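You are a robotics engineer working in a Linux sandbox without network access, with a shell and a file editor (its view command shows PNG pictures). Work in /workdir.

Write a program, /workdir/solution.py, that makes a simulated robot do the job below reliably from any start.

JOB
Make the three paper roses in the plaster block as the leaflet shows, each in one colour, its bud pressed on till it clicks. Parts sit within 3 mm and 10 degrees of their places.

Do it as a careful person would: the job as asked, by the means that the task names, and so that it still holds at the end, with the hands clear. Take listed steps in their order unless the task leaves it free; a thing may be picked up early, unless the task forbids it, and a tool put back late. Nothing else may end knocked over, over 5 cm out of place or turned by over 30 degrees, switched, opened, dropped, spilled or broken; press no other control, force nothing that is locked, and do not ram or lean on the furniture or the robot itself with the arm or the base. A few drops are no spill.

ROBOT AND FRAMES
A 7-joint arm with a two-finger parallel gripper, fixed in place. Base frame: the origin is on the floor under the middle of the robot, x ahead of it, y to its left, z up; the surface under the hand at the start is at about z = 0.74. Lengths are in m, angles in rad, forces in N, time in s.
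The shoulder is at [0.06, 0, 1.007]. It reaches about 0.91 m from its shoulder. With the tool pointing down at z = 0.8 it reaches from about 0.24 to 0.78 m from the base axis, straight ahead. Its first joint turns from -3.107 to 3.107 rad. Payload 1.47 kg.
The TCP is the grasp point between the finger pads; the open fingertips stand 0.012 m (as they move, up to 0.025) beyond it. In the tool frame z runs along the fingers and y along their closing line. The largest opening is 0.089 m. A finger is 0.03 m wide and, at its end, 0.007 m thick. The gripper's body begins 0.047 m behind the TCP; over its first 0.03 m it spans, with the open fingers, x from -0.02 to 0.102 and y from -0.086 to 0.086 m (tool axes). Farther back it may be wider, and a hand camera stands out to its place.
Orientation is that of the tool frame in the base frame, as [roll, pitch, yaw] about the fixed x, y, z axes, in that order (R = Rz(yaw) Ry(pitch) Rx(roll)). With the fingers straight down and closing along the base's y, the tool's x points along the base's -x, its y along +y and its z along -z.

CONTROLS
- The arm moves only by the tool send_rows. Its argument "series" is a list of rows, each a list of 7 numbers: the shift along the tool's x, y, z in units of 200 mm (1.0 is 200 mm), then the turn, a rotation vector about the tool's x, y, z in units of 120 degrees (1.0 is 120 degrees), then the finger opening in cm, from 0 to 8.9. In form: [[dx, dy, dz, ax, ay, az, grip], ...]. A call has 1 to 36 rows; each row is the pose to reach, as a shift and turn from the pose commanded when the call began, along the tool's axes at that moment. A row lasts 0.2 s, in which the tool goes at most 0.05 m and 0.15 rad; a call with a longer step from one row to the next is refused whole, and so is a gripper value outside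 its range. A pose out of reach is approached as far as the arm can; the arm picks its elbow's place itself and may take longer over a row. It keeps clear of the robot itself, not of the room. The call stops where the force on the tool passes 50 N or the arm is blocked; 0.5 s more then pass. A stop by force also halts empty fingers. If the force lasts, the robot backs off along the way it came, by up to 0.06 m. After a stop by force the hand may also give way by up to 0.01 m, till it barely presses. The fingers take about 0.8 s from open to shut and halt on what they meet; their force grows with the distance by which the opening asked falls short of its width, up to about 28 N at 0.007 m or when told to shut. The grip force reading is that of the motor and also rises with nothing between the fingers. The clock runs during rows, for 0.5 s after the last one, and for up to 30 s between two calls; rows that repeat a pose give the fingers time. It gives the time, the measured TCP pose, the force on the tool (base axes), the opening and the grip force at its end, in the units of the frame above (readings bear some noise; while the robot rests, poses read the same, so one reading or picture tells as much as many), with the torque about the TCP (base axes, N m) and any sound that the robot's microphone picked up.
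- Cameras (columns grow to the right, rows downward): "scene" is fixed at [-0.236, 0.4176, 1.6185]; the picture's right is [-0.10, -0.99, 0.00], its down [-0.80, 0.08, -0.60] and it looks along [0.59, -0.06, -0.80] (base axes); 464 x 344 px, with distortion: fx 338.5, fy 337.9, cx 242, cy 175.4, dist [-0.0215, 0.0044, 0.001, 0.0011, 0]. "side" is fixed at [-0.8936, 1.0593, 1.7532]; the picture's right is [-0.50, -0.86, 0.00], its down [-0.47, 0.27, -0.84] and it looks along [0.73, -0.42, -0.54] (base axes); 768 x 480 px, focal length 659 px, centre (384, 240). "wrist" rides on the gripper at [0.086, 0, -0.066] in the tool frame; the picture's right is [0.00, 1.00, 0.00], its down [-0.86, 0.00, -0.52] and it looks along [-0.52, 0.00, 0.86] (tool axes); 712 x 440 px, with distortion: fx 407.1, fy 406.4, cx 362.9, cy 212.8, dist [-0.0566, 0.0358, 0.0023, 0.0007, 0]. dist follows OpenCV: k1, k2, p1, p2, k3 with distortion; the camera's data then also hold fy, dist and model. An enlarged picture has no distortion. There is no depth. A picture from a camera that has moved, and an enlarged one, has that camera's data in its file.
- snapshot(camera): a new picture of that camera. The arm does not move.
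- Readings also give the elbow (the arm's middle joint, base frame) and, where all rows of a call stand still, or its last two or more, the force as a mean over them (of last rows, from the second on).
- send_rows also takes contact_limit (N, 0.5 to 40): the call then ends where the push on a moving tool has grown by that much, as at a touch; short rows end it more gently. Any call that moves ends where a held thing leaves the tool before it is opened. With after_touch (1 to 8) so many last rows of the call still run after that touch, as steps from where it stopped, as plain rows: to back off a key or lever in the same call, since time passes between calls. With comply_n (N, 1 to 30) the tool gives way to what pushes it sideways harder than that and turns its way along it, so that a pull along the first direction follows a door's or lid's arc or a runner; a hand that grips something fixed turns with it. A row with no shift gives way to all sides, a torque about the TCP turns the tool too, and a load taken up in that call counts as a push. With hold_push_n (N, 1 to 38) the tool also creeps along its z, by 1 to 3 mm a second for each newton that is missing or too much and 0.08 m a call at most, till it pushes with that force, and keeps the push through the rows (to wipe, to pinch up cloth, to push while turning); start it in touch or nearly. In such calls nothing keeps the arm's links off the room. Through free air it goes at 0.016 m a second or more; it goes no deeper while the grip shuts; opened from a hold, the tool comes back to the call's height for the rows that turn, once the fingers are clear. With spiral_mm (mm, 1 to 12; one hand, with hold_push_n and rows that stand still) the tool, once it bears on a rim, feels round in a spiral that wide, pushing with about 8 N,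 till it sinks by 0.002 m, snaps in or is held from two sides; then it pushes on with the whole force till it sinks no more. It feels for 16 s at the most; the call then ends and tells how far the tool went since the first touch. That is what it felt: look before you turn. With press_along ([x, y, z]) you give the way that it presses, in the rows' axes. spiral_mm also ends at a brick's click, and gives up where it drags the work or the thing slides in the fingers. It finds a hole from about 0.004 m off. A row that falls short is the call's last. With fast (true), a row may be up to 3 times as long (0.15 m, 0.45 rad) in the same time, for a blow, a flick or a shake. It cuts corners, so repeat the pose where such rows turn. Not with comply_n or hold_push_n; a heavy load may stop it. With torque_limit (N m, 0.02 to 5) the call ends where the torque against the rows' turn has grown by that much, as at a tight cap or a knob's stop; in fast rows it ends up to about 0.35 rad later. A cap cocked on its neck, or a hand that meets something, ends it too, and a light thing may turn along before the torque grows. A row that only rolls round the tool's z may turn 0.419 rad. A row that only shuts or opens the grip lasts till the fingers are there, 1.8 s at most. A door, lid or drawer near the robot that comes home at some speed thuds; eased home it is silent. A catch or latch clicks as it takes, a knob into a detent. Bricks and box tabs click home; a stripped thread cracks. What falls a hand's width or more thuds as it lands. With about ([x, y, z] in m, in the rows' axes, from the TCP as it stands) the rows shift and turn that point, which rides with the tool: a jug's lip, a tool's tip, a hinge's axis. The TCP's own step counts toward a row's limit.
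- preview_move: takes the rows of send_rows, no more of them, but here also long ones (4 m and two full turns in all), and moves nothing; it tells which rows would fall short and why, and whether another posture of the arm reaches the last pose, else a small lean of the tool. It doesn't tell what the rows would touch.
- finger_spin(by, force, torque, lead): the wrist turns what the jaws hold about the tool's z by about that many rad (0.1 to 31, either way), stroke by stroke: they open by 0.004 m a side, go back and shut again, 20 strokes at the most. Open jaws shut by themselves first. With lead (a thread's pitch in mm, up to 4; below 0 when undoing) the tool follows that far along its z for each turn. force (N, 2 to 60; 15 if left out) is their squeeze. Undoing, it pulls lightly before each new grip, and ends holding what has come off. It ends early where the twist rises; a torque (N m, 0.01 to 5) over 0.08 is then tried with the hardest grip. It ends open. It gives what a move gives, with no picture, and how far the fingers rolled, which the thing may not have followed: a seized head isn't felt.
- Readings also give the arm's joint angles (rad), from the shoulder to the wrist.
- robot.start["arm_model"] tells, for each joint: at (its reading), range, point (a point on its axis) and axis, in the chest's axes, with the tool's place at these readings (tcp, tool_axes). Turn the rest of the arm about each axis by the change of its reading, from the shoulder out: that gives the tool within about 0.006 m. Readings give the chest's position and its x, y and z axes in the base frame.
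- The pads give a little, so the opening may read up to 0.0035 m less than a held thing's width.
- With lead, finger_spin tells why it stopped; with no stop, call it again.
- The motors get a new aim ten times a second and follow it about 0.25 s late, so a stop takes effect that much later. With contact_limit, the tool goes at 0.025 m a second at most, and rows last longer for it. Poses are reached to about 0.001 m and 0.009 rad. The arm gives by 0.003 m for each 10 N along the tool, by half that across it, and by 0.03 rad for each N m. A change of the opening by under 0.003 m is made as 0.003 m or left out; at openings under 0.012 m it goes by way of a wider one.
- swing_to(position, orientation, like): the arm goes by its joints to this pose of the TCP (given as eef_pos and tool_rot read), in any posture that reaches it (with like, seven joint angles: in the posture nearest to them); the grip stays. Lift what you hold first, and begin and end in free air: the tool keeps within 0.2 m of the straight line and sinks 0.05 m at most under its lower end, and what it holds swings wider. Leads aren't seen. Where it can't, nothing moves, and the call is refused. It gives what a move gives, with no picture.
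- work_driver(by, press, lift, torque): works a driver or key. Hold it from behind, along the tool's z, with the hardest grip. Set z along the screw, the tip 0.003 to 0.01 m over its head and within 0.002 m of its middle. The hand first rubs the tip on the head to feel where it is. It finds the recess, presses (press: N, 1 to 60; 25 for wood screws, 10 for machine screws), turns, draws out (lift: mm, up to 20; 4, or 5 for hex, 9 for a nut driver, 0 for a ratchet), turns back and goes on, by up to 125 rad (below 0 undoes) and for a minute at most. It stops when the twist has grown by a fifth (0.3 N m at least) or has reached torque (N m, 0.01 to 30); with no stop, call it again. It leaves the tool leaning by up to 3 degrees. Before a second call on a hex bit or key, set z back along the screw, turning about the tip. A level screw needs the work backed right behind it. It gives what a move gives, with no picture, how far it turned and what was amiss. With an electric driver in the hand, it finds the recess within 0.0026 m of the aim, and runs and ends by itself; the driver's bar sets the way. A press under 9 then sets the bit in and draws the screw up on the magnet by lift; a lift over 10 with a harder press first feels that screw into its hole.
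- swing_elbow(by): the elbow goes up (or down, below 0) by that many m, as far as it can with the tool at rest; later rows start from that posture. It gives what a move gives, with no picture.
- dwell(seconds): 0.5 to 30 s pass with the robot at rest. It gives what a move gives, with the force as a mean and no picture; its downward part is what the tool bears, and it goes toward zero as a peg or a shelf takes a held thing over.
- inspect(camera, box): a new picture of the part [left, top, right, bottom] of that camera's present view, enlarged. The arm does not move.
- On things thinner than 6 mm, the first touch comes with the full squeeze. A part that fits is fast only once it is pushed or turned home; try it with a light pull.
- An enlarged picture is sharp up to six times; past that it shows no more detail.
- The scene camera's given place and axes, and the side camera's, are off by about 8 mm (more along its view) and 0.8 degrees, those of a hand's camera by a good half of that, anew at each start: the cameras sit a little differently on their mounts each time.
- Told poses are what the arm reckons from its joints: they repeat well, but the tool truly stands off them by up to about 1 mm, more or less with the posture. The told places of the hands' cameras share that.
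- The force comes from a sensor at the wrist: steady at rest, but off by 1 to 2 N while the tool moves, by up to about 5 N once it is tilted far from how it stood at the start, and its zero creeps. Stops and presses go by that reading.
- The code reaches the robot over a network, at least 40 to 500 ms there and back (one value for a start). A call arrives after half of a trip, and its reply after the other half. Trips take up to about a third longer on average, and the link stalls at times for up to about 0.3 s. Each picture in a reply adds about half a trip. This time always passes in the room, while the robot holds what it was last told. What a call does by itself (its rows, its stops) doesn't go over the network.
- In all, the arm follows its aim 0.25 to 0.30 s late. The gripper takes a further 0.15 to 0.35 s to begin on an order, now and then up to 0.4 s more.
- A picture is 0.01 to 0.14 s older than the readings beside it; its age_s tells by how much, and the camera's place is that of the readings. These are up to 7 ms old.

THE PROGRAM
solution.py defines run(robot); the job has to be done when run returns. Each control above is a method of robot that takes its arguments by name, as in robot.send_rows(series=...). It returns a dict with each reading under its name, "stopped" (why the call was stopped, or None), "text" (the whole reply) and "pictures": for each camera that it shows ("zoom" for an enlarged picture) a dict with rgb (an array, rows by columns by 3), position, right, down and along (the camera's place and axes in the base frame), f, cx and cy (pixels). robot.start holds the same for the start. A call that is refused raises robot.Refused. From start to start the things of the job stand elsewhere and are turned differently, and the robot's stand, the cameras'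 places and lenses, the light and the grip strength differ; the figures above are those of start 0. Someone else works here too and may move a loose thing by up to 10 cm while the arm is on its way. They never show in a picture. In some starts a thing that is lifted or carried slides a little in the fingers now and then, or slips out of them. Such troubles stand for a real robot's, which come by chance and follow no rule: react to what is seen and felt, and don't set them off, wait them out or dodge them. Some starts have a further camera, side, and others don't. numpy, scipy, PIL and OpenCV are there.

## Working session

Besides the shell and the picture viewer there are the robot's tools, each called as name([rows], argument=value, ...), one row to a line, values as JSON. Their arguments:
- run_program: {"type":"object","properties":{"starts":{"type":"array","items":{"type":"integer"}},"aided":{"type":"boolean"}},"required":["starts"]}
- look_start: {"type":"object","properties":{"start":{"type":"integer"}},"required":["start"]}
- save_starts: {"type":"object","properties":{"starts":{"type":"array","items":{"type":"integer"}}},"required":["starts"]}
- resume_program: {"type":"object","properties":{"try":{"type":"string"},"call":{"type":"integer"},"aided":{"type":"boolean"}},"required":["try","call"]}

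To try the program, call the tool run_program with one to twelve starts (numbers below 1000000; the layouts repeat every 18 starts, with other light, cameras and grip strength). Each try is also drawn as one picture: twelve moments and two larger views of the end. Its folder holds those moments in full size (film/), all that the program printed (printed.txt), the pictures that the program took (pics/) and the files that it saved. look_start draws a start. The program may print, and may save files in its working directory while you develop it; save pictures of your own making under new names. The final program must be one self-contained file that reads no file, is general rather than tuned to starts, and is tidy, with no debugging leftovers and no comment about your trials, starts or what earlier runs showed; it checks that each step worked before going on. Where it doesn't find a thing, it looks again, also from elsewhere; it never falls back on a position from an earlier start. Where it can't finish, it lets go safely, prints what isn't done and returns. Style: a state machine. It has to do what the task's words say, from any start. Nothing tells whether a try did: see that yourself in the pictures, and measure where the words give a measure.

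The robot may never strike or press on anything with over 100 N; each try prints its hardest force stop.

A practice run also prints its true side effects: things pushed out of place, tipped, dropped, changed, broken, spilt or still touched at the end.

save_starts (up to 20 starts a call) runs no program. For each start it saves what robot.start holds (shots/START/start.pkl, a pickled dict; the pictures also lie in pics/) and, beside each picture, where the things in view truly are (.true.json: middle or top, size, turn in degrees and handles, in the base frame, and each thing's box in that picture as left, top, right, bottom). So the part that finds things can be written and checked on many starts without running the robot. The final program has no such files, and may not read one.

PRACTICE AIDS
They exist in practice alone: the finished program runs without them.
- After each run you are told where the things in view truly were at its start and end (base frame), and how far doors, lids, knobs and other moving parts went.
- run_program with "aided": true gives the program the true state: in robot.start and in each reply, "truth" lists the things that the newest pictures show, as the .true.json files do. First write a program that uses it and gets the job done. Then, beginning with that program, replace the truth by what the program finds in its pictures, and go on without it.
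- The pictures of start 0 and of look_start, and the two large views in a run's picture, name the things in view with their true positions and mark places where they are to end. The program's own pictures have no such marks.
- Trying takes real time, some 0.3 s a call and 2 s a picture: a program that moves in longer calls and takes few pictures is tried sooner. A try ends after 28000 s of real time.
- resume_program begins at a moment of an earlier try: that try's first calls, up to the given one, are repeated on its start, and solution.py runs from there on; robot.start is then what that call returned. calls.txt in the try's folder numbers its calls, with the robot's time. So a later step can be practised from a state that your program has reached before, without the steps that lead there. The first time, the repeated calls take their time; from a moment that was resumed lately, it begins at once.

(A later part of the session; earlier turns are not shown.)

```bash
cd /workdir && cat src/b_shapes.py src/c_parts.py src/d_fit.py
```

```text
# ---------------------------------------------------------------- shapes of the things

def samples(line, spacing=2.5):
    """Evenly spaced points of a polyline and its direction at each."""
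    line = np.asarray(line, float)
    run = np.r_[0, np.cumsum(np.linalg.norm(np.diff(line, axis=0), axis=1))]
    marks = np.linspace(0, run[-1], 2 * max(1, int(round(run[-1] / spacing))) + 1)
    points = np.column_stack([np.interp(marks, run, line[:, k]) for k in range(3)])
    return points[1::2], unit(points[2::2] - points[:-2:2])


def circle(radius, height, x=0.0, count=24):
    angles = np.linspace(0, 2 * np.pi, count, endpoint=False)
    ring = np.column_stack([np.cos(angles), np.sin(angles), 0 * angles])
    return radius * ring + [x, 0, height], np.cross(Z, ring)


class Shape:
    """A part that is round about its z axis, with further outlines. The origin is its underside."""

    period = 2 * np.pi
    limb_weight = 1.0

    def __init__(self, name, profile, outlines=(), details=()):
        self.name = name
        self.profile = np.array(profile, float)
        self.height = self.profile[-1, 1]
        curves = [*outlines, *details]
        self.points = np.concatenate([np.zeros((0, 3))] + [c[0] for c in curves])
        self.tangents = np.concatenate([np.zeros((0, 3))] + [c[1] for c in curves])
        self.details = [c[0] for c in details]
        self.is_detail = np.arange(len(self.points)) >= sum(len(c[0]) for c in outlines)
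        rows, slopes = samples(np.insert(self.profile, 1, 0, axis=1), 1.5)
        turns = np.array([turn(Z * a) for a in np.linspace(0, 2 * np.pi, 37)])
        self.surface = np.einsum("aij,rj->rai", turns, rows)
        self.normals = np.einsum("aij,rj->rai", turns, np.cross(Y, slopes))
        self.middle = Z * (self.profile[0, 1] + self.height) / 2

    @cached_property
    def skin(self):
        """Points that span the part."""
        surface = self.surface[::2, :-1:3].reshape(-1, 3)
        return np.r_[surface[self.covers(surface)], self.points[::2]]

    @cached_property
    def bodies(self):
        """Points that span the round part and each detail."""
        return [self.skin[np.hypot(*self.skin.T[:2]) < self.profile[:, 0].max() + 1], *self.details]

    @cached_property
    def radius(self):
        return np.linalg.norm(self.skin - self.middle, axis=1).max()

    @property
    def field(self):
        """How far round the part's middle the bench is looked at closely."""
        return max(62.0, self.radius + 30)

    def covers(self, points):
        """Whether the wall is there at these points of the round surface."""
        return np.ones(points.shape[:-1], bool)

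    def wall(self, points):
        """The part's radius at the height and in the direction of these points."""
        return np.interp(points[..., 2], self.profile[:, 1], self.profile[:, 0], left=0, right=0)

    def rays(self, points, eye):
        return points[:, None] + np.arange(1.5, 50, 1.5)[:, None] * unit(eye - points)[:, None]

    def hides(self, points, eye):
        path = self.rays(points, eye)
        return np.any(np.hypot(path[..., 0], path[..., 1]) < self.wall(path) - 0.3, axis=1)

    def limb(self, eye):
        """Where the round surface turns away from the eye, with its normals there."""
        grid = np.concatenate([self.surface, self.normals], axis=-1)
        facing = np.sum((eye - self.surface) * self.normals, axis=-1)
        found = []
        for first, second in ((np.s_[:-1, :-1], np.s_[1:, :-1]), (np.s_[:, :-1], np.s_[:, 1:])):
            a, b = facing[first], facing[second]
            flips = a * b < 0
            share = (a[flips] / (a[flips] - b[flips]))[:, None]
            found.append(grid[first][flips] * (1 - share) + grid[second][flips] * share)
        found = np.concatenate(found)
        found = found[self.covers(found[:, :3])]
        return found[:, :3], unit(found[:, 3:])

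    def edges(self, eye):
        """Edges seen from the eye: points, normals across the line of sight, weights, detail flags."""
        limb, outward = self.limb(eye)
        points = np.r_[self.points, limb]
        normals = np.r_[unit(np.cross(self.tangents, self.points - eye)), outward]
        weights = np.r_[np.ones(len(self.points)), np.full(len(limb), self.limb_weight)]
        detail = np.r_[self.is_detail, np.zeros(len(limb), bool)]
        seen = ~self.hides(points + np.r_[0 * self.points, 0.5 * outward], eye)
        return points[seen], normals[seen], weights[seen], detail[seen]


class Bowl(Shape):
    """Six petals round a hub. One petal's rim is given as (angle in degrees, radius, height)."""

    period = np.pi / 3
    limb_weight = 0.3
    HUB = 5.0

    def __init__(self, name, profile, rim):
        angles, radii, heights = np.array(rim, float).T
        self.rim = angles * DEG, heights
        self.span = radii.max()
        petals = [np.column_stack([radii * np.cos(a), radii * np.sin(a), heights])
                  for a in angles * DEG + self.period * np.arange(6)[:, None]]
        super().__init__(name, profile, [samples(petal, self.span / 12) for petal in petals],
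                         [circle(5.47, self.HUB), circle(2.58, self.HUB, count=16), circle(2.58, 0, count=16)])

    def covers(self, points):
        angle = wrap(np.arctan2(points[..., 1], points[..., 0]), self.period)
        return points[..., 2] < np.interp(angle, *self.rim)

    def hides(self, points, eye):
        path = self.rays(points, eye)
        radius, height = np.hypot(path[..., 0], path[..., 1]), path[..., 2]
        inside = radius < np.interp(height, self.profile[:, 1], self.profile[:, 0], left=0)
        which, step = np.nonzero(inside[:, 1:] != inside[:, :-1])
        crossing = (path[which, step] + path[which, step + 1]) / 2
        hidden = np.any((radius < 5.3) & (height > 0) & (height < self.HUB - 0.2), axis=1)
        hidden[which[self.covers(crossing - 0.5 * Z)]] = True
        return hidden


class Roll(Shape):
    """A round body that ends in a rolled strip. The strip's top is given every 30 degrees from its outer end."""

    def __init__(self, name, profile, pitch, tops):
        self.outer, self.shoulder = profile[-1]
        self.pitch, self.tops = pitch, (np.arange(len(tops)) * 30 * DEG, tops)
        angles = np.linspace(0, self.tops[0][-1], 41)
        radii = self.outer - pitch * angles / (2 * np.pi)
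        edge = np.column_stack([radii * np.cos(angles), radii * np.sin(angles), np.interp(angles, *self.tops)])
        rim = circle(self.outer, self.shoulder)
        super().__init__(name, [*profile, (self.outer, max(tops))], [circle(*profile[0]), samples(edge, 1.8)],
                         [(rim[0][13:], rim[1][13:]), samples([rim[0][0], edge[0]], 1.0)])
        strip = self.surface[:, 0, 2] > self.shoulder
        self.surface[strip, :, :2] *= 1 - pitch / self.outer * np.linspace(0, 1, 37)[:, None]

    def covers(self, points):
        return points[..., 2] < np.interp(np.arctan2(points[..., 1], points[..., 0]) % (2 * np.pi), *self.tops)

    def wall(self, points):
        turns = np.arctan2(points[..., 1], points[..., 0]) / (2 * np.pi) % 1
        return (super().wall(points) - self.pitch * turns * (points[..., 2] > self.shoulder)) * self.covers(points)


class Slab(Shape):
    """A flat face given by its outlines alone."""

    period = np.pi

    def __init__(self, name, outlines, details=()):
        super().__init__(name, [(0, -1), (0, 0)], outlines, details)

    def covers(self, points):
        return np.zeros(points.shape[:-1], bool)


def leaf(base, tip, across, widths):
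    """Outline of a flat leaf from its half widths along the midrib."""
    midrib = np.linspace(base, tip, len(widths))
    side = np.outer(widths, unit(across))
    return samples(np.r_[midrib[1:] + side[1:], (midrib - side)[-2:0:-1]])


def rectangle(x, y, spacing):
    corners = np.array([(x[0], y[0], 0), (x[1], y[0], 0), (x[1], y[1], 0), (x[0], y[1], 0)], float)
    return [samples([a, b], spacing) for a, b in zip(corners, np.roll(corners, -1, axis=0))]
CALYX = Bowl("calyx", [(5.5, 0), (10, 0.7), (14.6, 2), (19.5, 4.1), (23.7, 7.5), (26.6, 10)],
             [(-28.3, 14.6, 2), (-22.3, 17.2, 3), (-16.8, 19.5, 4.1), (-11.3, 21.8, 5.6), (-5.3, 24, 7.5),
              (0.7, 26.4, 9.8), (6.7, 24, 7.5), (12.7, 21.8, 5.6), (18.2, 19.5, 4.1), (23.7, 17.2, 3),
              (29.7, 14.6, 2)])
LARGE = Bowl("large ring", [(5.5, 0), (12, 1.5), (17.6, 4), (21.3, 7.2), (25.5, 12), (28.7, 18)],
             [(-36.6, 23.7, 10.7), (-30.6, 25.7, 13.6), (-23.6, 27, 15.8), (-16.6, 27.9, 17.1), (-6.6, 28.5, 17.9),
              (3.4, 28.7, 18), (13.4, 28.5, 17.3), (23.4, 27.7, 15.5), (30.4, 26.6, 13.3), (34, 25.8, 11.8)])
MEDIUM = Bowl("medium ring", [(5.5, 0), (10.3, 1.8), (14.9, 5), (17.8, 9), (19.8, 14.5), (22.2, 20)],
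              [(-35, 19, 13.9), (-29, 20, 16.3), (-23, 20.9, 18.1), (-16, 21.5, 19.2), (-7, 22, 20), (2, 22.2, 20),
               (11, 22.2, 19.7), (20, 21.9, 18.6), (27, 21.3, 17.1), (33, 20.6, 15.1)])
SMALL = Bowl("small ring", [(5.5, 0), (7.8, 2), (10.9, 5.5), (12.8, 10), (13.9, 15), (15.2, 20.4)],
             [(-36, 12.9, 15), (-30, 13.5, 17.3), (-23, 14.1, 18.8), (-17, 14.6, 19.8), (-7, 15, 20.4), (3, 15.2, 20.4),
              (13, 15.25, 20), (23, 14.9, 18.7), (29, 14.4, 17.1), (33, 14.2, 15.8)])
BUD = Roll("bud", [(5.42, 0), (7.72, 7), (7.72, 20)], 1.56,
           [25.6, 26.3, 26.1, 24.8, 24.9, 25.8, 26.5, 26.3, 25.3, 24.9, 26.2, 27, 26.8, 26, 25.9])
LEAF = [0, 5.2, 8.4, 9.7, 8.9, 6.7, 3.6, 0]
STEM = Shape("stem", [(2, 0), (3, 2.5), (3, 97.5), (6.5, 105.5), (6.5, 108), (2, 108.1), (2, 135.5), (0.9, 139)],
             [circle(6.5, 108), circle(2, 0, count=12), circle(0.9, 139, count=8)],
             [leaf((0.5, 0, 45.8), (29.9, 0, 63.9), (-0.23, 1, 0.39), LEAF),
              leaf((-0.5, 0, 55.8), (-29.9, 0, 73.9), (0.23, -1, 0.39), LEAF)])
SPIKE = Shape("spike", [(2, 112), (2, 135.5), (0.9, 139)], [circle(0.9, 139, count=8)])
COLLAR = 108.0
HOLES = np.array([-80.0, 0.0, 80.0])
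BLOCK_SIZE = np.array([236.0, 58.0, 50.0])
BLOCK = Slab("block", rectangle((-118, 118), (-29, 29), 5), [circle(3.5, 0, x, 16) for x in HOLES])
LEAFLET_SIZE = np.array([420.0, 335.0])
LEAFLET_SLOPE = 60 * DEG
LEAFLET = Slab("leaflet", rectangle((-210, 210), (0, 335), 10))
MAT_THICKNESS = 6.0
# ---------------------------------------------------------------- fitting shapes to pictures

Fit = namedtuple("Fit", "pose support detail count")
Prior = namedtuple("Prior", "pose axes spread")
COARSE, FINE = (6, 5, 4, 3, 2), (2, 1.5, 1, 0.8, 0.6)
CLOSE, WIDE = (3, 2.5, *FINE), (4, 3, 2.5, *FINE)


def find_edges(view, points, normals, reach, colour):
    """How far along each normal (mm) the picture shows an edge, how clearly, and where it can be seen."""
    if not len(points):
        return np.zeros(0), np.zeros(0), np.zeros(0, bool)
    pixels = view.project(points)
    across = view.project(points + normals) - pixels
    scale = np.maximum(np.linalg.norm(across, axis=1), 1e-3)
    across = across / scale[:, None]
    step = max(1.0, reach * np.median(scale) / 8)
    count = max(2, int(np.ceil(reach * np.median(scale) / step))) + 2
    ticks = step * np.arange(-count, count + 1)
    line = pixels[:, None] + ticks[:, None] * across[:, None]
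    aside = 1.5 * step * (across[:, ::-1] * [1, -1])[:, None]
    values = sum(cv2.remap(view.smooth, np.float32(line + k * aside), None, cv2.INTER_LINEAR,
                           borderMode=cv2.BORDER_REPLICATE) for k in (-1, 0, 1)) / 3
    change = values[:, 2:] - values[:, :-2]
    slope = np.linalg.norm(change, axis=2)
    before, here, after = slope[:, :-2], slope[:, 1:-1], slope[:, 2:]
    contrast = np.linalg.norm(change[:, 1:-1] / (values[:, 2:-2] + 25), axis=2)
    clarity = (here >= before) & (here >= after) & (contrast > 0.015) & (here > 2.5 * view.grain)
    clarity = clarity * contrast / (contrast + 0.05)
    if colour is not None:
        clarity = clarity * np.where(view.sample(view.near(colour), line[:, 2:-2]), 1, 0.2)
    clarity = clarity * ~view.sample(view.covered, line[:, 2:-2], True)
    pick = np.arange(len(points)), np.argmax(clarity * np.exp(-0.5 * (ticks[2:-2] / ticks[-3]) ** 2), axis=1)
    bend = np.minimum(before - 2 * here + after, -1e-6)[pick]
    offset = ticks[2:-2][pick[1]] + step * np.clip(0.5 * (before - after)[pick] / bend, -0.5, 0.5)
    return offset / scale, clarity[pick], ~view.sample(view.covered, pixels, True)


def fit(shape, colour, views, pose, reaches=FINE, prior=None, squeezed=False, screens=()):
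    """Moves a shape till its edges lie on those of the pictures.

    Each view's camera may be a little off its told place. A squeezed part may be narrower along the
    fingers' closing line. Screens are other parts that may hide it. The result tells
    which share of all edges and of the details was found in place.
    """
    colour = None if shape is STEM else colour
    prior = prior or Prior(pose, np.eye(3), [15, 15, 15, 0.5, 0.5, 0.5])
    closing, extras = views[0].tool.R[:, 1], np.zeros(1 + 3 * len(views))
    pull = np.eye(6 + len(extras))
    pull[:3, :3] = pull[3:6, 3:6] = prior.axes.T
    pull /= np.r_[prior.spread, 0.04 if squeezed else 1e-6, [0.3 if len(views) > 1 else 1e-6] * 3 * len(views)][:, None]
    for reach in reaches:
        centre, data = pose(shape.middle), []
        for k, view in enumerate(views):
            eye = view.camera.p
            points, normals, weights, detail = shape.edges(pose.local(eye))
            points, normals = pose(points), normals @ pose.R.T
            arms = points - centre
            points += extras[0] * np.outer(arms @ closing, closing) + extras[1 + 3 * k:4 + 3 * k]
            offsets, clarity, seen = find_edges(view, points, normals, reach, colour)
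            for screen in screens:
                seen &= ~screen.shape.hides(screen.pose.local(points), screen.pose.local(eye))
            data.append(np.column_stack([offsets, clarity, weights, detail, normals, np.cross(arms, normals),
                                         (arms @ closing) * (normals @ closing),
                                         np.kron(np.eye(len(views))[k], normals)])[seen])
        data = np.concatenate(data)
        (offsets, clarity, weights, detail), J = data[:, :4].T, data[:, 4:]
        away = np.r_[centre - prior.pose(shape.middle), turn_vector(pose.R @ prior.pose.R.T), extras]
        step = 0 * away
        for tolerance in reach * np.array([0.6, 0.4, 0.3]):
            trust = weights * clarity / (1 + ((offsets - J @ step) / tolerance) ** 2) / (0.1 + 0.4 * reach) ** 2
            step = np.linalg.solve(J.T * trust @ J + pull.T @ pull, J.T * trust @ offsets - pull.T @ pull @ away)
        R = turn(step[3:6]) @ pose.R
        pose, extras = Pose(centre + step[:3] - R @ shape.middle, R), extras + step[6:]
    tolerance = max(0.15, 0.55 / views[0].scale(centre)) + 0.2 * reach
    hits = weights * np.minimum(2.5 * clarity, 1) * np.exp(-0.5 * ((offsets - J @ step) / tolerance) ** 2)
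    return Fit(pose, hits.sum() / (weights.sum() + 3), hits @ detail / (detail.sum() + 3), len(hits))


def colour_share(shape, colour, views, pose):
    """The share of a part's outline area that shows its colour, in the view where it is least."""
    points = pose(shape.middle + 0.8 * (shape.skin - shape.middle))
    classes = [view.sample(view.classes, view.project(points)) for view in views]
    return min(np.sum(c == colour) / (np.sum(c != HIDDEN) + 3) for c in classes)


def merit(result):
    return result.support + 0.3 * result.detail


def seek(shape, colour, views, pose, spread, screens=()):
    """Best fit of a part that keeps about its attitude, from places up to 6 mm round a pose."""
    asides = [*3 * compass(7), *6 * compass(13)]
    fits = []
    for aside, reaches in [(0 * Z, FINE), (0 * Z, WIDE)] + [(aside, FINE) for aside in asides]:
        start = pose.shifted(aside)
        fits.append(fit(shape, colour, views, start, reaches, Prior(start, np.eye(3), spread), screens=screens))
        if fits[-1].support > 0.8:
            break
    return max(fits, key=merit)


def recognise(shape, colour, views, middle, reach=7):
    """Best fit of a loose ring or bud near a point, tried from many places and attitudes, the likely ones first."""
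    if isinstance(shape, Bowl):
        groups = [[(0, 1), (25, 6), (180, 1)], [(50, 10), (75, 12), (100, 12)], [(125, 10), (155, 6)]]
        spins = np.array([0, 20, -20]) * DEG
    else:
        groups = [[(90, 18)], [(0, 1), (65, 12), (115, 12), (180, 1)], [(35, 8), (145, 8)]]
        spins = np.arange(0, 360, 20) * DEG
    fits = []
    for radius, rank in sorted(itertools.product(range(0, reach + 1, 7), range(3)), key=lambda s: s[0] + 8 * s[1]):
        attitudes = [turn(side * tilt * DEG) for tilt, count in groups[rank] for side in compass(count)]
        starts = [Pose(middle + radius * side - R @ shape.middle, R)
                  for side in compass(max(1, radius - 1)) for R in attitudes]
        rough = sorted((fit(shape, colour, views, start, COARSE) for start in starts), key=merit)[-5:]
        fits += [fit(shape, colour, views, r.pose * Pose(0 * Z, turn(Z * spin)), CLOSE)
                 for r in rough for spin in spins]
        if max(fits, key=merit).support > 0.75:
            break
    return max(fits, key=merit)


def recognise_standing(views, foot):
    """Best fit of a stem that stands about upright on or beside a point."""
    def attempt(pose, reaches):
        return fit(STEM, None, views, pose, reaches, Prior(pose, np.eye(3), [4, 4, 2, 0.02, 0.02, 0.5]))

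    fits = []
    for aside in [0 * Z, *7 * compass(6)]:
        rough = [attempt(Pose(foot + aside, turn(Z * spin)), COARSE) for spin in np.arange(0, 360, 30) * DEG]
        fits += [attempt(r.pose, FINE) for r in sorted(rough, key=merit)[-3:]]
        if max(fits, key=merit).detail > 0.75:
            break
    return max(fits, key=merit)


def recognise_lying(views, middle, side):
    """Best fit of a stem whose green length lies about level through a point, along a heading."""
    fits = []
    for slopes, spins in (((0,), (0, 180)), ((0, 15, -15, 30, -30), range(0, 360, 30))):
        attitudes = [turn(Z * (side + end)) @ turn(Y * (90 + slope) * DEG) @ turn(Z * (90 + spin) * DEG)
                     for end in (0, np.pi) for slope in slopes for spin in spins]
        rough = [fit(STEM, None, views, Pose(middle - R @ Z * COLLAR / 2, R), COARSE) for R in attitudes]
        fits += [fit(STEM, None, views, r.pose, WIDE) for r in sorted(rough, key=merit)[-4:]]
        if max(fits, key=merit).support > 0.7:
            break
    return max(fits, key=merit)


def recognise_held(shape, view, pose, opening):
    """Best fit of a part in the fingers. Unless it is plainly as before, it is sought slid and swivelled."""
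    def attempt(start, reaches):
        prior = Prior(start, view.tool.R, [2, 0.7, 1.5, 0.03 if shape is STEM else 0.1, 0.08, 0.06])
        return fit(shape, None, [view], start, reaches, prior, isinstance(shape, Bowl))

    def likelihood(result):
        return merit(result) - 0.15 * np.linalg.norm(result.pose.axis - pose.axis)

    best = attempt(pose, WIDE)
    if best.support > 0.76:
        return best
    pads = view.tool * Pose((finger_reach(opening) - 6) * Z)
    swivel = 5 / np.linalg.norm(pose(shape.skin) - pads.p, axis=1).max()
    rolls = (-1, 0, 1) if isinstance(shape, Bowl) else (0,)
    starts = [pads * Pose([x, 0, z], turn(swivel * np.array([roll, pitch, 0]))) * pads.inverse() * pose
              for x, z, roll, pitch in itertools.product((-6, 0, 6), (-5, 0, 5), rolls, range(-4, 5))]
    rough = sorted((attempt(start, COARSE[1:]) for start in starts), key=likelihood)[-4:] + [best]
    spins = {BUD: range(-60, 61, 15), STEM: (-15, 0, 15)}.get(shape, (-8, 0, 8))
    fits = [attempt(r.pose * Pose(0 * Z, turn(Z * spin * DEG)), CLOSE) for r in rough for spin in spins]
    return max(fits + [best], key=likelihood)
```

```bash
cd /workdir && cat src/e_survey.py src/f_bench.py
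```

```text
# ---------------------------------------------------------------- finding things on the bench

class Mosaic:
    """Colour classes of several views, laid on level planes of a grid."""

    def __init__(self, views, low, high, cell):
        self.views, self.low, self.cell = views, np.array(low, float), cell
        self.shape = tuple(np.int32((np.array(high) - low) / cell))

    def place(self, index):
        return self.low + self.cell * np.array(index)

    def places(self):
        return self.place(np.moveaxis(np.indices(self.shape), 0, -1))

    def layers(self, height):
        """What each view shows at the cells of a plane."""
        corners = np.float32(list(itertools.product(*[(0, 20)] * 2)))
        for view in self.views:
            middle = (view.on_plane(view.centre, height)[:2] - self.low) / self.cell
            cells = np.float32(corners + np.rint(middle))
            pixels = view.project(np.column_stack([self.place(cells), np.full(4, height)]))
            warp = cv2.getPerspectiveTransform(cells[:, ::-1].copy(), np.float32(pixels))
            yield cv2.warpPerspective(view.classes, warp, self.shape[::-1],
                                      flags=cv2.INTER_NEAREST | cv2.WARP_INVERSE_MAP)

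    def shares(self, height, blind=(HIDDEN, PLASTER)):
        """For each class, the share of the views that show it at each cell of a plane. Blind ones don't count."""
        counts = np.zeros((PLASTER + 1, *self.shape), np.float32)
        for layer in self.layers(height):
            counts += layer == np.arange(PLASTER + 1)[:, None, None]
        counts[list(blind)] = 0
        return counts / np.maximum(counts.sum(axis=0), min(2, len(self.views)))

    def match(self, image, template, radius, angles):
        """Best place and turn of a template, a function of its own coordinates, and its score."""
        ticks = self.cell * np.arange(-int(radius / self.cell), int(radius / self.cell) + 1)
        x, y = np.meshgrid(ticks, ticks, indexing="ij")
        best = -np.inf, None, None
        for angle in angles:
            kernel = template(x * np.cos(angle) + y * np.sin(angle), y * np.cos(angle) - x * np.sin(angle))
            score = cv2.filter2D(image, -1, np.float32(kernel), borderType=cv2.BORDER_CONSTANT)
            peak = np.unravel_index(score.argmax(), score.shape)
            if score[peak] > best[0]:
                best = score[peak], self.place(peak), angle
        return best


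def bench_mosaic(views, cell):
    return Mosaic(views, (-300, -900), (1100, 1000), cell)


def local_mosaic(views, centre, reach, cell):
    return Mosaic(views, centre[:2] - reach, centre[:2] + reach, cell)


def disc(radius):
    return cv2.getStructuringElement(cv2.MORPH_ELLIPSE, [2 * int(radius) + 1] * 2)


def find_block(views, top):
    """Rough pose of the block's top face: a pale bar with nothing pale round it."""
    def bar(u, v):
        inner, outer = (abs(u) < 116) & (abs(v) < 27), (abs(u) < 140) & (abs(v) < 52)
        band = outer & ~((abs(u) < 124) & (abs(v) < 35))
        return inner / inner.sum() - band / band.sum()

    mosaic = bench_mosaic(views, 4.0)
    score, place, angle = mosaic.match(mosaic.shares(top)[CREAM], bar, 150, np.arange(0, 180, 4) * DEG)
    return Pose([*place, top], turn(Z * angle)) if score > 0.55 else None


def find_leaflet(views, block, table):
    """Pose of the leaflet's lower edge: a printed card near the block with bare table round its foot."""
    def card(u, v):
        inner = (abs(u) < 205) & (v > 4) & (v < 60)
        front = (abs(u) < 205) & (v < -4) & (v > -30)
        sides = (abs(u) > 225) & (abs(u) < 260) & (v > -30) & (v < 40)
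        return inner / inner.sum() - 0.5 * front / front.sum() - 0.5 * sides / sides.sum()

    mosaic = local_mosaic(views, block.p, 600, 6.0)
    shares = mosaic.shares(table + 4)
    paper = shares[[CREAM, PINK, RED]].sum(axis=0) - shares[[WOOD, MAT]].sum(axis=0)
    angles = np.arctan2(block.p[1], block.p[0]) + np.arange(-160, -20, 3) * DEG
    score, place, angle = mosaic.match(paper, card, 270, angles)
    if score < 1.35:
        return None
    rough = Pose([*place, table + 4], turn(Z * angle) @ turn(X * LEAFLET_SLOPE))
    prior = Prior(rough, turn(Z * angle), [10, 10, 1, 0.01, 0.01, 0.1])
    return fit(LEAFLET, CREAM, facing_views(views, rough.p, 4), rough, (15, 12, 8, 6, 4, 3), prior).pose


def facing_views(views, point, count):
    """The views that have a point nearest to their middle."""
    return sorted(views, key=lambda view: np.linalg.norm(view.project(point) - view.centre))[:count]


Spot = namedtuple("Spot", "colour middle radius standing")


def find_standing_stems(mosaic, table):
    """Fits of a stem where an upright line is green all along."""
    heights = table + np.array([36, 50, 80, 92, 104, 112])
    score = cv2.GaussianBlur(sum(mosaic.shares(z)[GREEN] for z in heights) / len(heights), (0, 0), 1.4 / mosaic.cell)
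    places, fits = mosaic.places(), []
    while score.max() > 0.55:
        gaps = np.linalg.norm(places - places[np.unravel_index(score.argmax(), score.shape)], axis=2)
        weights = np.where(gaps < 36, np.maximum(score - 0.8 * score.max(), 0), 0)
        foot = np.r_[np.tensordot(weights, places) / weights.sum(), table + MAT_THICKNESS]
        score[gaps < 36] = 0
        fits.append(recognise_standing(facing_views(mosaic.views, foot + STEM.middle, 3), foot))
    return [found for found in fits if found.detail > 0.6]


def find_green_line(mosaic, table):
    """Score, middle and heading of the thin green line that is most like a lying stem."""
    def shaft(u, v):
        weights = (abs(u) < COLLAR / 2) * np.select([abs(v) < 3, abs(v) < 12], [1.0, -0.15])
        return weights / np.sum(weights > 0)

    green = np.max([mosaic.shares(table + z)[GREEN] for z in (6, 14, 22)], axis=0)
    score, place, angle = mosaic.match(green, shaft, 58, np.arange(0, 180, 2) * DEG)
    return score, np.r_[place, table + 14], angle


def find_spots(mosaic, height, blind):
    """Small patches of the parts' colours, each with the radius of the largest circle that it holds."""
    shares, cell, spots = mosaic.shares(height, blind), mosaic.cell, []
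    for colour in COLOURS:
        mask = cv2.morphologyEx(np.uint8(shares[colour] > 0.55), cv2.MORPH_OPEN, disc(2.5 / cell))
        mask = cv2.morphologyEx(mask, cv2.MORPH_CLOSE, disc(5 / cell))
        _, labels, stats, _ = cv2.connectedComponentsWithStats(mask)
        mask[stats[labels, cv2.CC_STAT_AREA] * cell ** 2 > 8000] = 0
        depth = cv2.distanceTransform(mask, cv2.DIST_L2, 5) * cell
        room = cv2.GaussianBlur(depth, (0, 0), 3 / cell)
        while room.max() > 3.5:
            peak = np.unravel_index(room.argmax(), room.shape)
            spots.append(Spot(colour, np.r_[mosaic.place(peak), height], max(float(depth[peak]), 3.0), False))
            cv2.circle(room, [int(v) for v in peak[::-1]], int((1.2 * depth[peak] + 6) / cell), 0, -1)
    return spots


def find_hole(view, guess, reach):
    """Pixel of the dark spot on the pale block within so many mm of a guessed point, or None."""
    scale, pixel = view.scale(guess), view.project(guess)
    half = int((reach + 8) * scale)
    if not view.contains(pixel, half):
        return None
    corner = np.int32(pixel) - half
    window = np.s_[corner[1]:corner[1] + 2 * half + 1, corner[0]:corner[0] + 2 * half + 1]
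    grey = view.smooth[window].mean(axis=2)
    ground = cv2.morphologyEx(grey, cv2.MORPH_CLOSE, np.ones([int(5 * scale) * 2 + 1] * 2))
    darkness = np.clip((0.9 - grey / np.maximum(ground, 1)) / 0.35, 0, 1)
    count, labels, stats, middles = cv2.connectedComponentsWithStats(np.uint8(darkness > 0.1))
    for k in sorted(range(1, count), key=lambda k: np.linalg.norm(middles[k] - half)):
        spot = cv2.dilate(np.uint8(labels == k), np.ones((3, 3))) > 0
        around = (cv2.dilate(np.uint8(spot), np.ones([int(3 * scale) * 2 + 1] * 2)) > 0) & ~spot
        if (15 < darkness[spot].sum() / scale ** 2 < 70 and max(stats[k, 2:4]) < 11 * scale + 3
                and np.mean(view.classes[window][around] == CREAM) > 0.85):
            moments = cv2.moments(darkness * spot)
            return corner + np.array([moments["m10"], moments["m01"]]) / moments["m00"]
    return None


def calibrate(eye, views, block):
    """Sets the camera's mount from the block's holes; gives the block's pose, or None if too few agree."""
    def unpack(x):
        return (Pose(CAMERA.p + x[:3], turn(x[3:6]) @ CAMERA.R),
                Pose(block.p + x[6:9], turn(Z * x[9]) @ block.R))

    def misses(x):
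        mount, top = unpack(x)
        errors = [view.project(top(hole * X), view.tool * mount) - pixel for view, hole, pixel in spots]
        return np.r_[np.ravel(errors) / 0.5, x / [6, 6, 6, 0.012, 0.012, 0.012, 20, 20, 4, 0.2]]

    x, top = np.zeros(10), block
    for reach in (16, 6):
        spots = [(view, hole, find_hole(view, top(hole * X), reach)) for view in views for hole in HOLES]
        spots = [spot for spot in spots if spot[2] is not None]
        if len(spots) < 10:
            return None
        x = least_squares(misses, x, loss="soft_l1", x_scale=[1, 1, 1, .002, .002, .002, 1, 1, 1, .01]).x
        eye.mount, top = unpack(x)
    return top if np.median(abs(misses(x)[:-10])) < 1.5 else None
# ---------------------------------------------------------------- what is known of the bench

Part = namedtuple("Part", "shape colour pose")


def balls(points, radius):
    points = np.reshape(points, (-1, 3))
    return np.column_stack([points, np.broadcast_to(radius, len(points))])


def lattice(spacing, *spans):
    ticks = [np.linspace(low, high, int(np.ceil((high - low) / spacing)) + 1) for low, high in spans]
    return np.array(list(itertools.product(*ticks)))


ROBOT_BODY = np.r_[balls(lattice(35, (-125, -125), (180, 180), (740, 1500)), 35),
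                   balls(lattice(35, (60, 60), (0, 0), (740, 1010)), 70)]
BLOCK_BOX = np.array([((-119, 119), (-30, 30), (-50, 0))], float)
BLOCK_EDGES = np.concatenate([BLOCK.points] + [lattice(5, (x, x), (y, y), (-50, 0))
                                               for x in (-118, 118) for y in (-29, 29)])


class Bench:
    """The places of the things, and the room that they leave for the hand. Obstacles are balls."""

    def __init__(self, block):
        self.block = block
        self.table = block.p[2] - BLOCK_SIZE[2]
        self.leaflet = None
        self.spots = []
        self.roses = [[], [], []]
        self.mosaic, self.mats, self.free = None, None, None

    def update(self, views):
        """Maps the mats and the loose parts anew."""
        self.leaflet = find_leaflet(views, self.block, self.table) or self.leaflet
        self.blank(views, self.table)
        self.mosaic = bench_mosaic(views, 2.0)
        mat = np.uint8(self.mosaic.shares(self.table + MAT_THICKNESS)[MAT] > 0.7)
        self.free = cv2.morphologyEx(mat, cv2.MORPH_OPEN, disc(3))
        count, labels, stats, _ = cv2.connectedComponentsWithStats(self.free)
        self.mats = np.zeros_like(mat)
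        for k in range(1, count):
            frame = cv2.minAreaRect(cv2.findNonZero(np.uint8(labels == k)))
            if stats[k, cv2.CC_STAT_AREA] > max(0.6 * np.prod(frame[1]), 8000):
                cv2.fillConvexPoly(self.mats, np.int32(np.rint(cv2.boxPoints(frame))), 1)
        self.mats = 2 * (cv2.distanceTransform(self.mats, cv2.DIST_L2, 5)
                         - cv2.distanceTransform(1 - self.mats, cv2.DIST_L2, 5))
        stems = [found.pose for found in find_standing_stems(self.mosaic, self.table)]
        for view in views:
            leaves = view.outline_mask(stem.p + lattice(70, (-25, 25), (-25, 25), (45, 75)) for stem in stems)
            view.classes[leaves & (view.classes == GREEN)] = HIDDEN
        self.spots = [Spot(GREEN, stem(STEM.middle), 30.0, True) for stem in stems]
        self.spots += self.loose_spots(self.mosaic)
        score, middle, _ = find_green_line(self.mosaic, self.table)
        if score > 0.5:
            self.spots.append(Spot(GREEN, middle, 6.0, False))

    def forget(self, spot, points):
        """Drops a spot, and those of its colour that lie on a part given by its points."""
        self.spots = [other for other in self.spots if other is not spot and not (
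            other.colour == spot.colour and cdist([other.middle[:2]], points[:, :2]).min() < 6)]

    def blank(self, views, height):
        """Takes the block and the leaflet out of the views' classes, and covers the roses as seen over a height."""
        bodies = [part.pose(body) for rose in self.roses for part in rose for body in part.shape.bodies]
        bodies = [np.concatenate(body + lattice(5, *[(-2.5, 2.5)] * 3)[:, None])
                  for body in bodies if body[:, 2].max() > height + 12]
        known = [self.block(lattice(300, (-121, 121), (-32, 32), (-50, 2)))]
        if self.leaflet:
            known.append(self.leaflet(lattice(500, (-214, 214), (-4, 345), (0, 0))))
            known.append(self.leaflet.p + lattice(500, (-214, 214), (0, 190), (0, 0))
                         @ (self.leaflet.R @ turn(-X * LEAFLET_SLOPE)).T)
        for view in views:
            classes, top = view.behind(bodies).classes, view.outline_mask([self.block(BLOCK.points)])
            classes[view.outline_mask(known) & ~top] = HIDDEN
            classes[top & (classes != HIDDEN) & view.eye.palette.is_white(view.rgb)] = PLASTER

    def loose_spots(self, mosaic):
        """The patches of the parts' colours on the table and on the block."""
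        return ([spot for spot in find_spots(mosaic, self.table + 18, (HIDDEN, PLASTER))
                 if self.off_block(spot.middle) > 3]
                + [spot for spot in find_spots(mosaic, self.block.p[2] + 12, (HIDDEN,))
                   if self.off_block(spot.middle) < 10])

    def off_block(self, point):
        """How far a point lies beside the block; below 0 over it."""
        return np.max(abs(self.block.local(point)[:2]) - BLOCK_SIZE[:2] / 2)

    def shade(self, eye, point):
        """How deeply the roses' heads cut into the sight of a part that lies lower."""
        heads = [rose[0].pose((COLLAR + 15) * Z) - point for rose in self.roses if len(rose) > 1]
        return sum(max(0.0, 55 - np.linalg.norm(np.cross(head, unit(eye - point)))) for head in heads if head[2] > 50)

    def on_mat(self, points):
        """How far points lie within the edge of a mat; below 0 outside."""
        index = np.rint((np.asarray(points)[..., :2] - self.mosaic.low) / self.mosaic.cell)
        index = np.clip(index, 0, np.array(self.mosaic.shape) - 1).astype(int)
        return self.mats[index[..., 0], index[..., 1]]

    def floor(self, points):
        return self.table + MAT_THICKNESS * (self.on_mat(points) > -2)

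    def free_places(self, shoulder, radius):
        """A few places on the mats with room for a part, within easy reach."""
        cells = self.mosaic.places()
        room = cv2.distanceTransform(self.free, cv2.DIST_L2, 5) * self.mosaic.cell
        for spot in self.spots:
            room = np.minimum(room, np.linalg.norm(cells - spot.middle[:2], axis=2) - spot.radius)
        reach = np.linalg.norm(cells - shoulder[:2], axis=2)
        score = np.where(room > radius + 8, np.minimum(room, radius + 35) - 0.15 * abs(reach - 520), -np.inf)
        places = []
        while len(places) < 5 and score.max() > -np.inf:
            place = cells[np.unravel_index(score.argmax(), score.shape)]
            places.append(np.r_[place, self.table + MAT_THICKNESS])
            score[np.linalg.norm(cells - place, axis=2) < 60] = -np.inf
        return places

    def follow_block(self, views):
        """Takes the block, with its roses, to another place if the views show it better there."""
        def refine(pose):
            prior = Prior(pose, np.eye(3), [8, 8, 0.1, 1e-4, 1e-4, 0.1])
            return fit(BLOCK, None, facing_views(views, pose.p, 4), pose, (*COARSE, 1.5), prior)

        rough = find_block(views, self.block.p[2])
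        if rough:
            change = wrap(rough.spin - self.block.spin, np.pi)
            here, there = refine(self.block), refine(Pose(rough.p, turn(Z * change) @ self.block.R))
            best = max(here, there, key=merit).pose
            if best.distance(self.block) + 80 * best.angle(self.block) > 2.5:
                self.move_block(best)

    def move_block(self, block):
        change = block * self.block.inverse()
        self.roses = [[part._replace(pose=change * part.pose) for part in rose] for rose in self.roses]
        self.block = block

    def obstacles(self, without=None):
        """All that is known to stand on the table, but for one part and the low things round it."""
        found = [ROBOT_BODY, balls(self.block(BLOCK_EDGES), 1)]
        if self.leaflet:
            found.append(balls(self.leaflet(lattice(14, (-210, 210), (0, 335), (0, 0))), 13))
        found += [balls(part.pose(part.shape.skin), 0.3) for rose in self.roses for part in rose]
        for spot in self.spots:
            gap = np.inf if without is None else np.linalg.norm((spot.middle - without.pose(without.shape.middle))[:2])
            if spot.standing and gap > 15:
                found.append(balls(spot.middle + np.outer([-55, -10, 25, 45, 63], Z), [16, 36, 12, 12, 12]))
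            elif not spot.standing and gap > (without.shape.field if without else 0) and self.on_mat(spot.middle) > -200:
                found.append(balls(spot.middle - 4 * Z, max(spot.radius, 11) + 6))
        return np.concatenate(found)

    def clutter(self, views, part, loose):
        """Pins, pegs, sockets and, if asked, the loose parts that close views show round a part, as short posts."""
        middle, found = part.pose(part.shape.middle), []
        places = local_mosaic(views, middle, part.shape.field + 4, 1.0).places()
        for height, rises in ((11, (-1, 3)), (18, (0, 7))):
            cells = np.insert(places, 2, self.table + height, axis=2)
            foreign, bare = np.zeros((2, *cells.shape[:2]), bool)
            for view in views:
                pixels = view.project(cells)
                own = np.uint8(view.outline_mask(part.pose(body) for body in part.shape.bodies))
                own = cv2.dilate(own, disc(1.7 * view.scale(middle)))
                classes = np.where(view.sample(own, pixels), HIDDEN, view.sample(view.classes, pixels))
                wood = self.on_mat(view.on_plane(pixels, self.table + MAT_THICKNESS)) > 7
                thing = np.isin(classes, COLOURS) & loose | (classes == WOOD) & wood
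                foreign |= thing
                bare |= ~thing & ~np.isin(classes, (HIDDEN, PLASTER))
            posts = cv2.morphologyEx(np.uint8(foreign & ~bare), cv2.MORPH_OPEN, np.ones((3, 3))) > 0
            found += [cells[::3, ::3][posts[::3, ::3]] + rise * Z for rise in rises]
        return balls(np.concatenate(found), 3)

    def gaps(self, obstacles, tool, opening, load=None):
        """The gaps from the hand, with its load (points in the tool frame), to the floor and to the things."""
        boxes = np.r_[finger_boxes(opening), BODY_BOXES]
        ends = tool(corners(boxes).reshape(-1, 3))
        if load is not None:
            boxes = np.r_[boxes, [np.column_stack([load.min(axis=0), load.max(axis=0)])]]
            ends = np.r_[ends, tool(load)]
        points = tool.local(obstacles[:, :3])
        near = cv2.inRange(points[:, None], boxes[..., 0].min(axis=0) - 60, boxes[..., 1].max(axis=0) + 60)[:, 0] > 0
        gaps = box_distance(points[near], boxes) - obstacles[near, 3]
        floor = min(np.min(ends[:, 2] - self.floor(ends)), box_distance(self.block.local(ends), BLOCK_BOX).min())
        return floor, np.min(gaps, initial=45.0)

    def clearance(self, obstacles, tool, opening, load=None):
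        return min(self.gaps(obstacles, tool, opening, load))

    def settled(self, shape, pose):
        """A pose lifted as far as it would sink into the floor."""
        skin = pose(shape.skin)
        floor = self.table + MAT_THICKNESS * (self.on_mat(skin) > 4)
        return pose.shifted(max(0.0, np.max(floor - skin[:, 2])) * Z)
```

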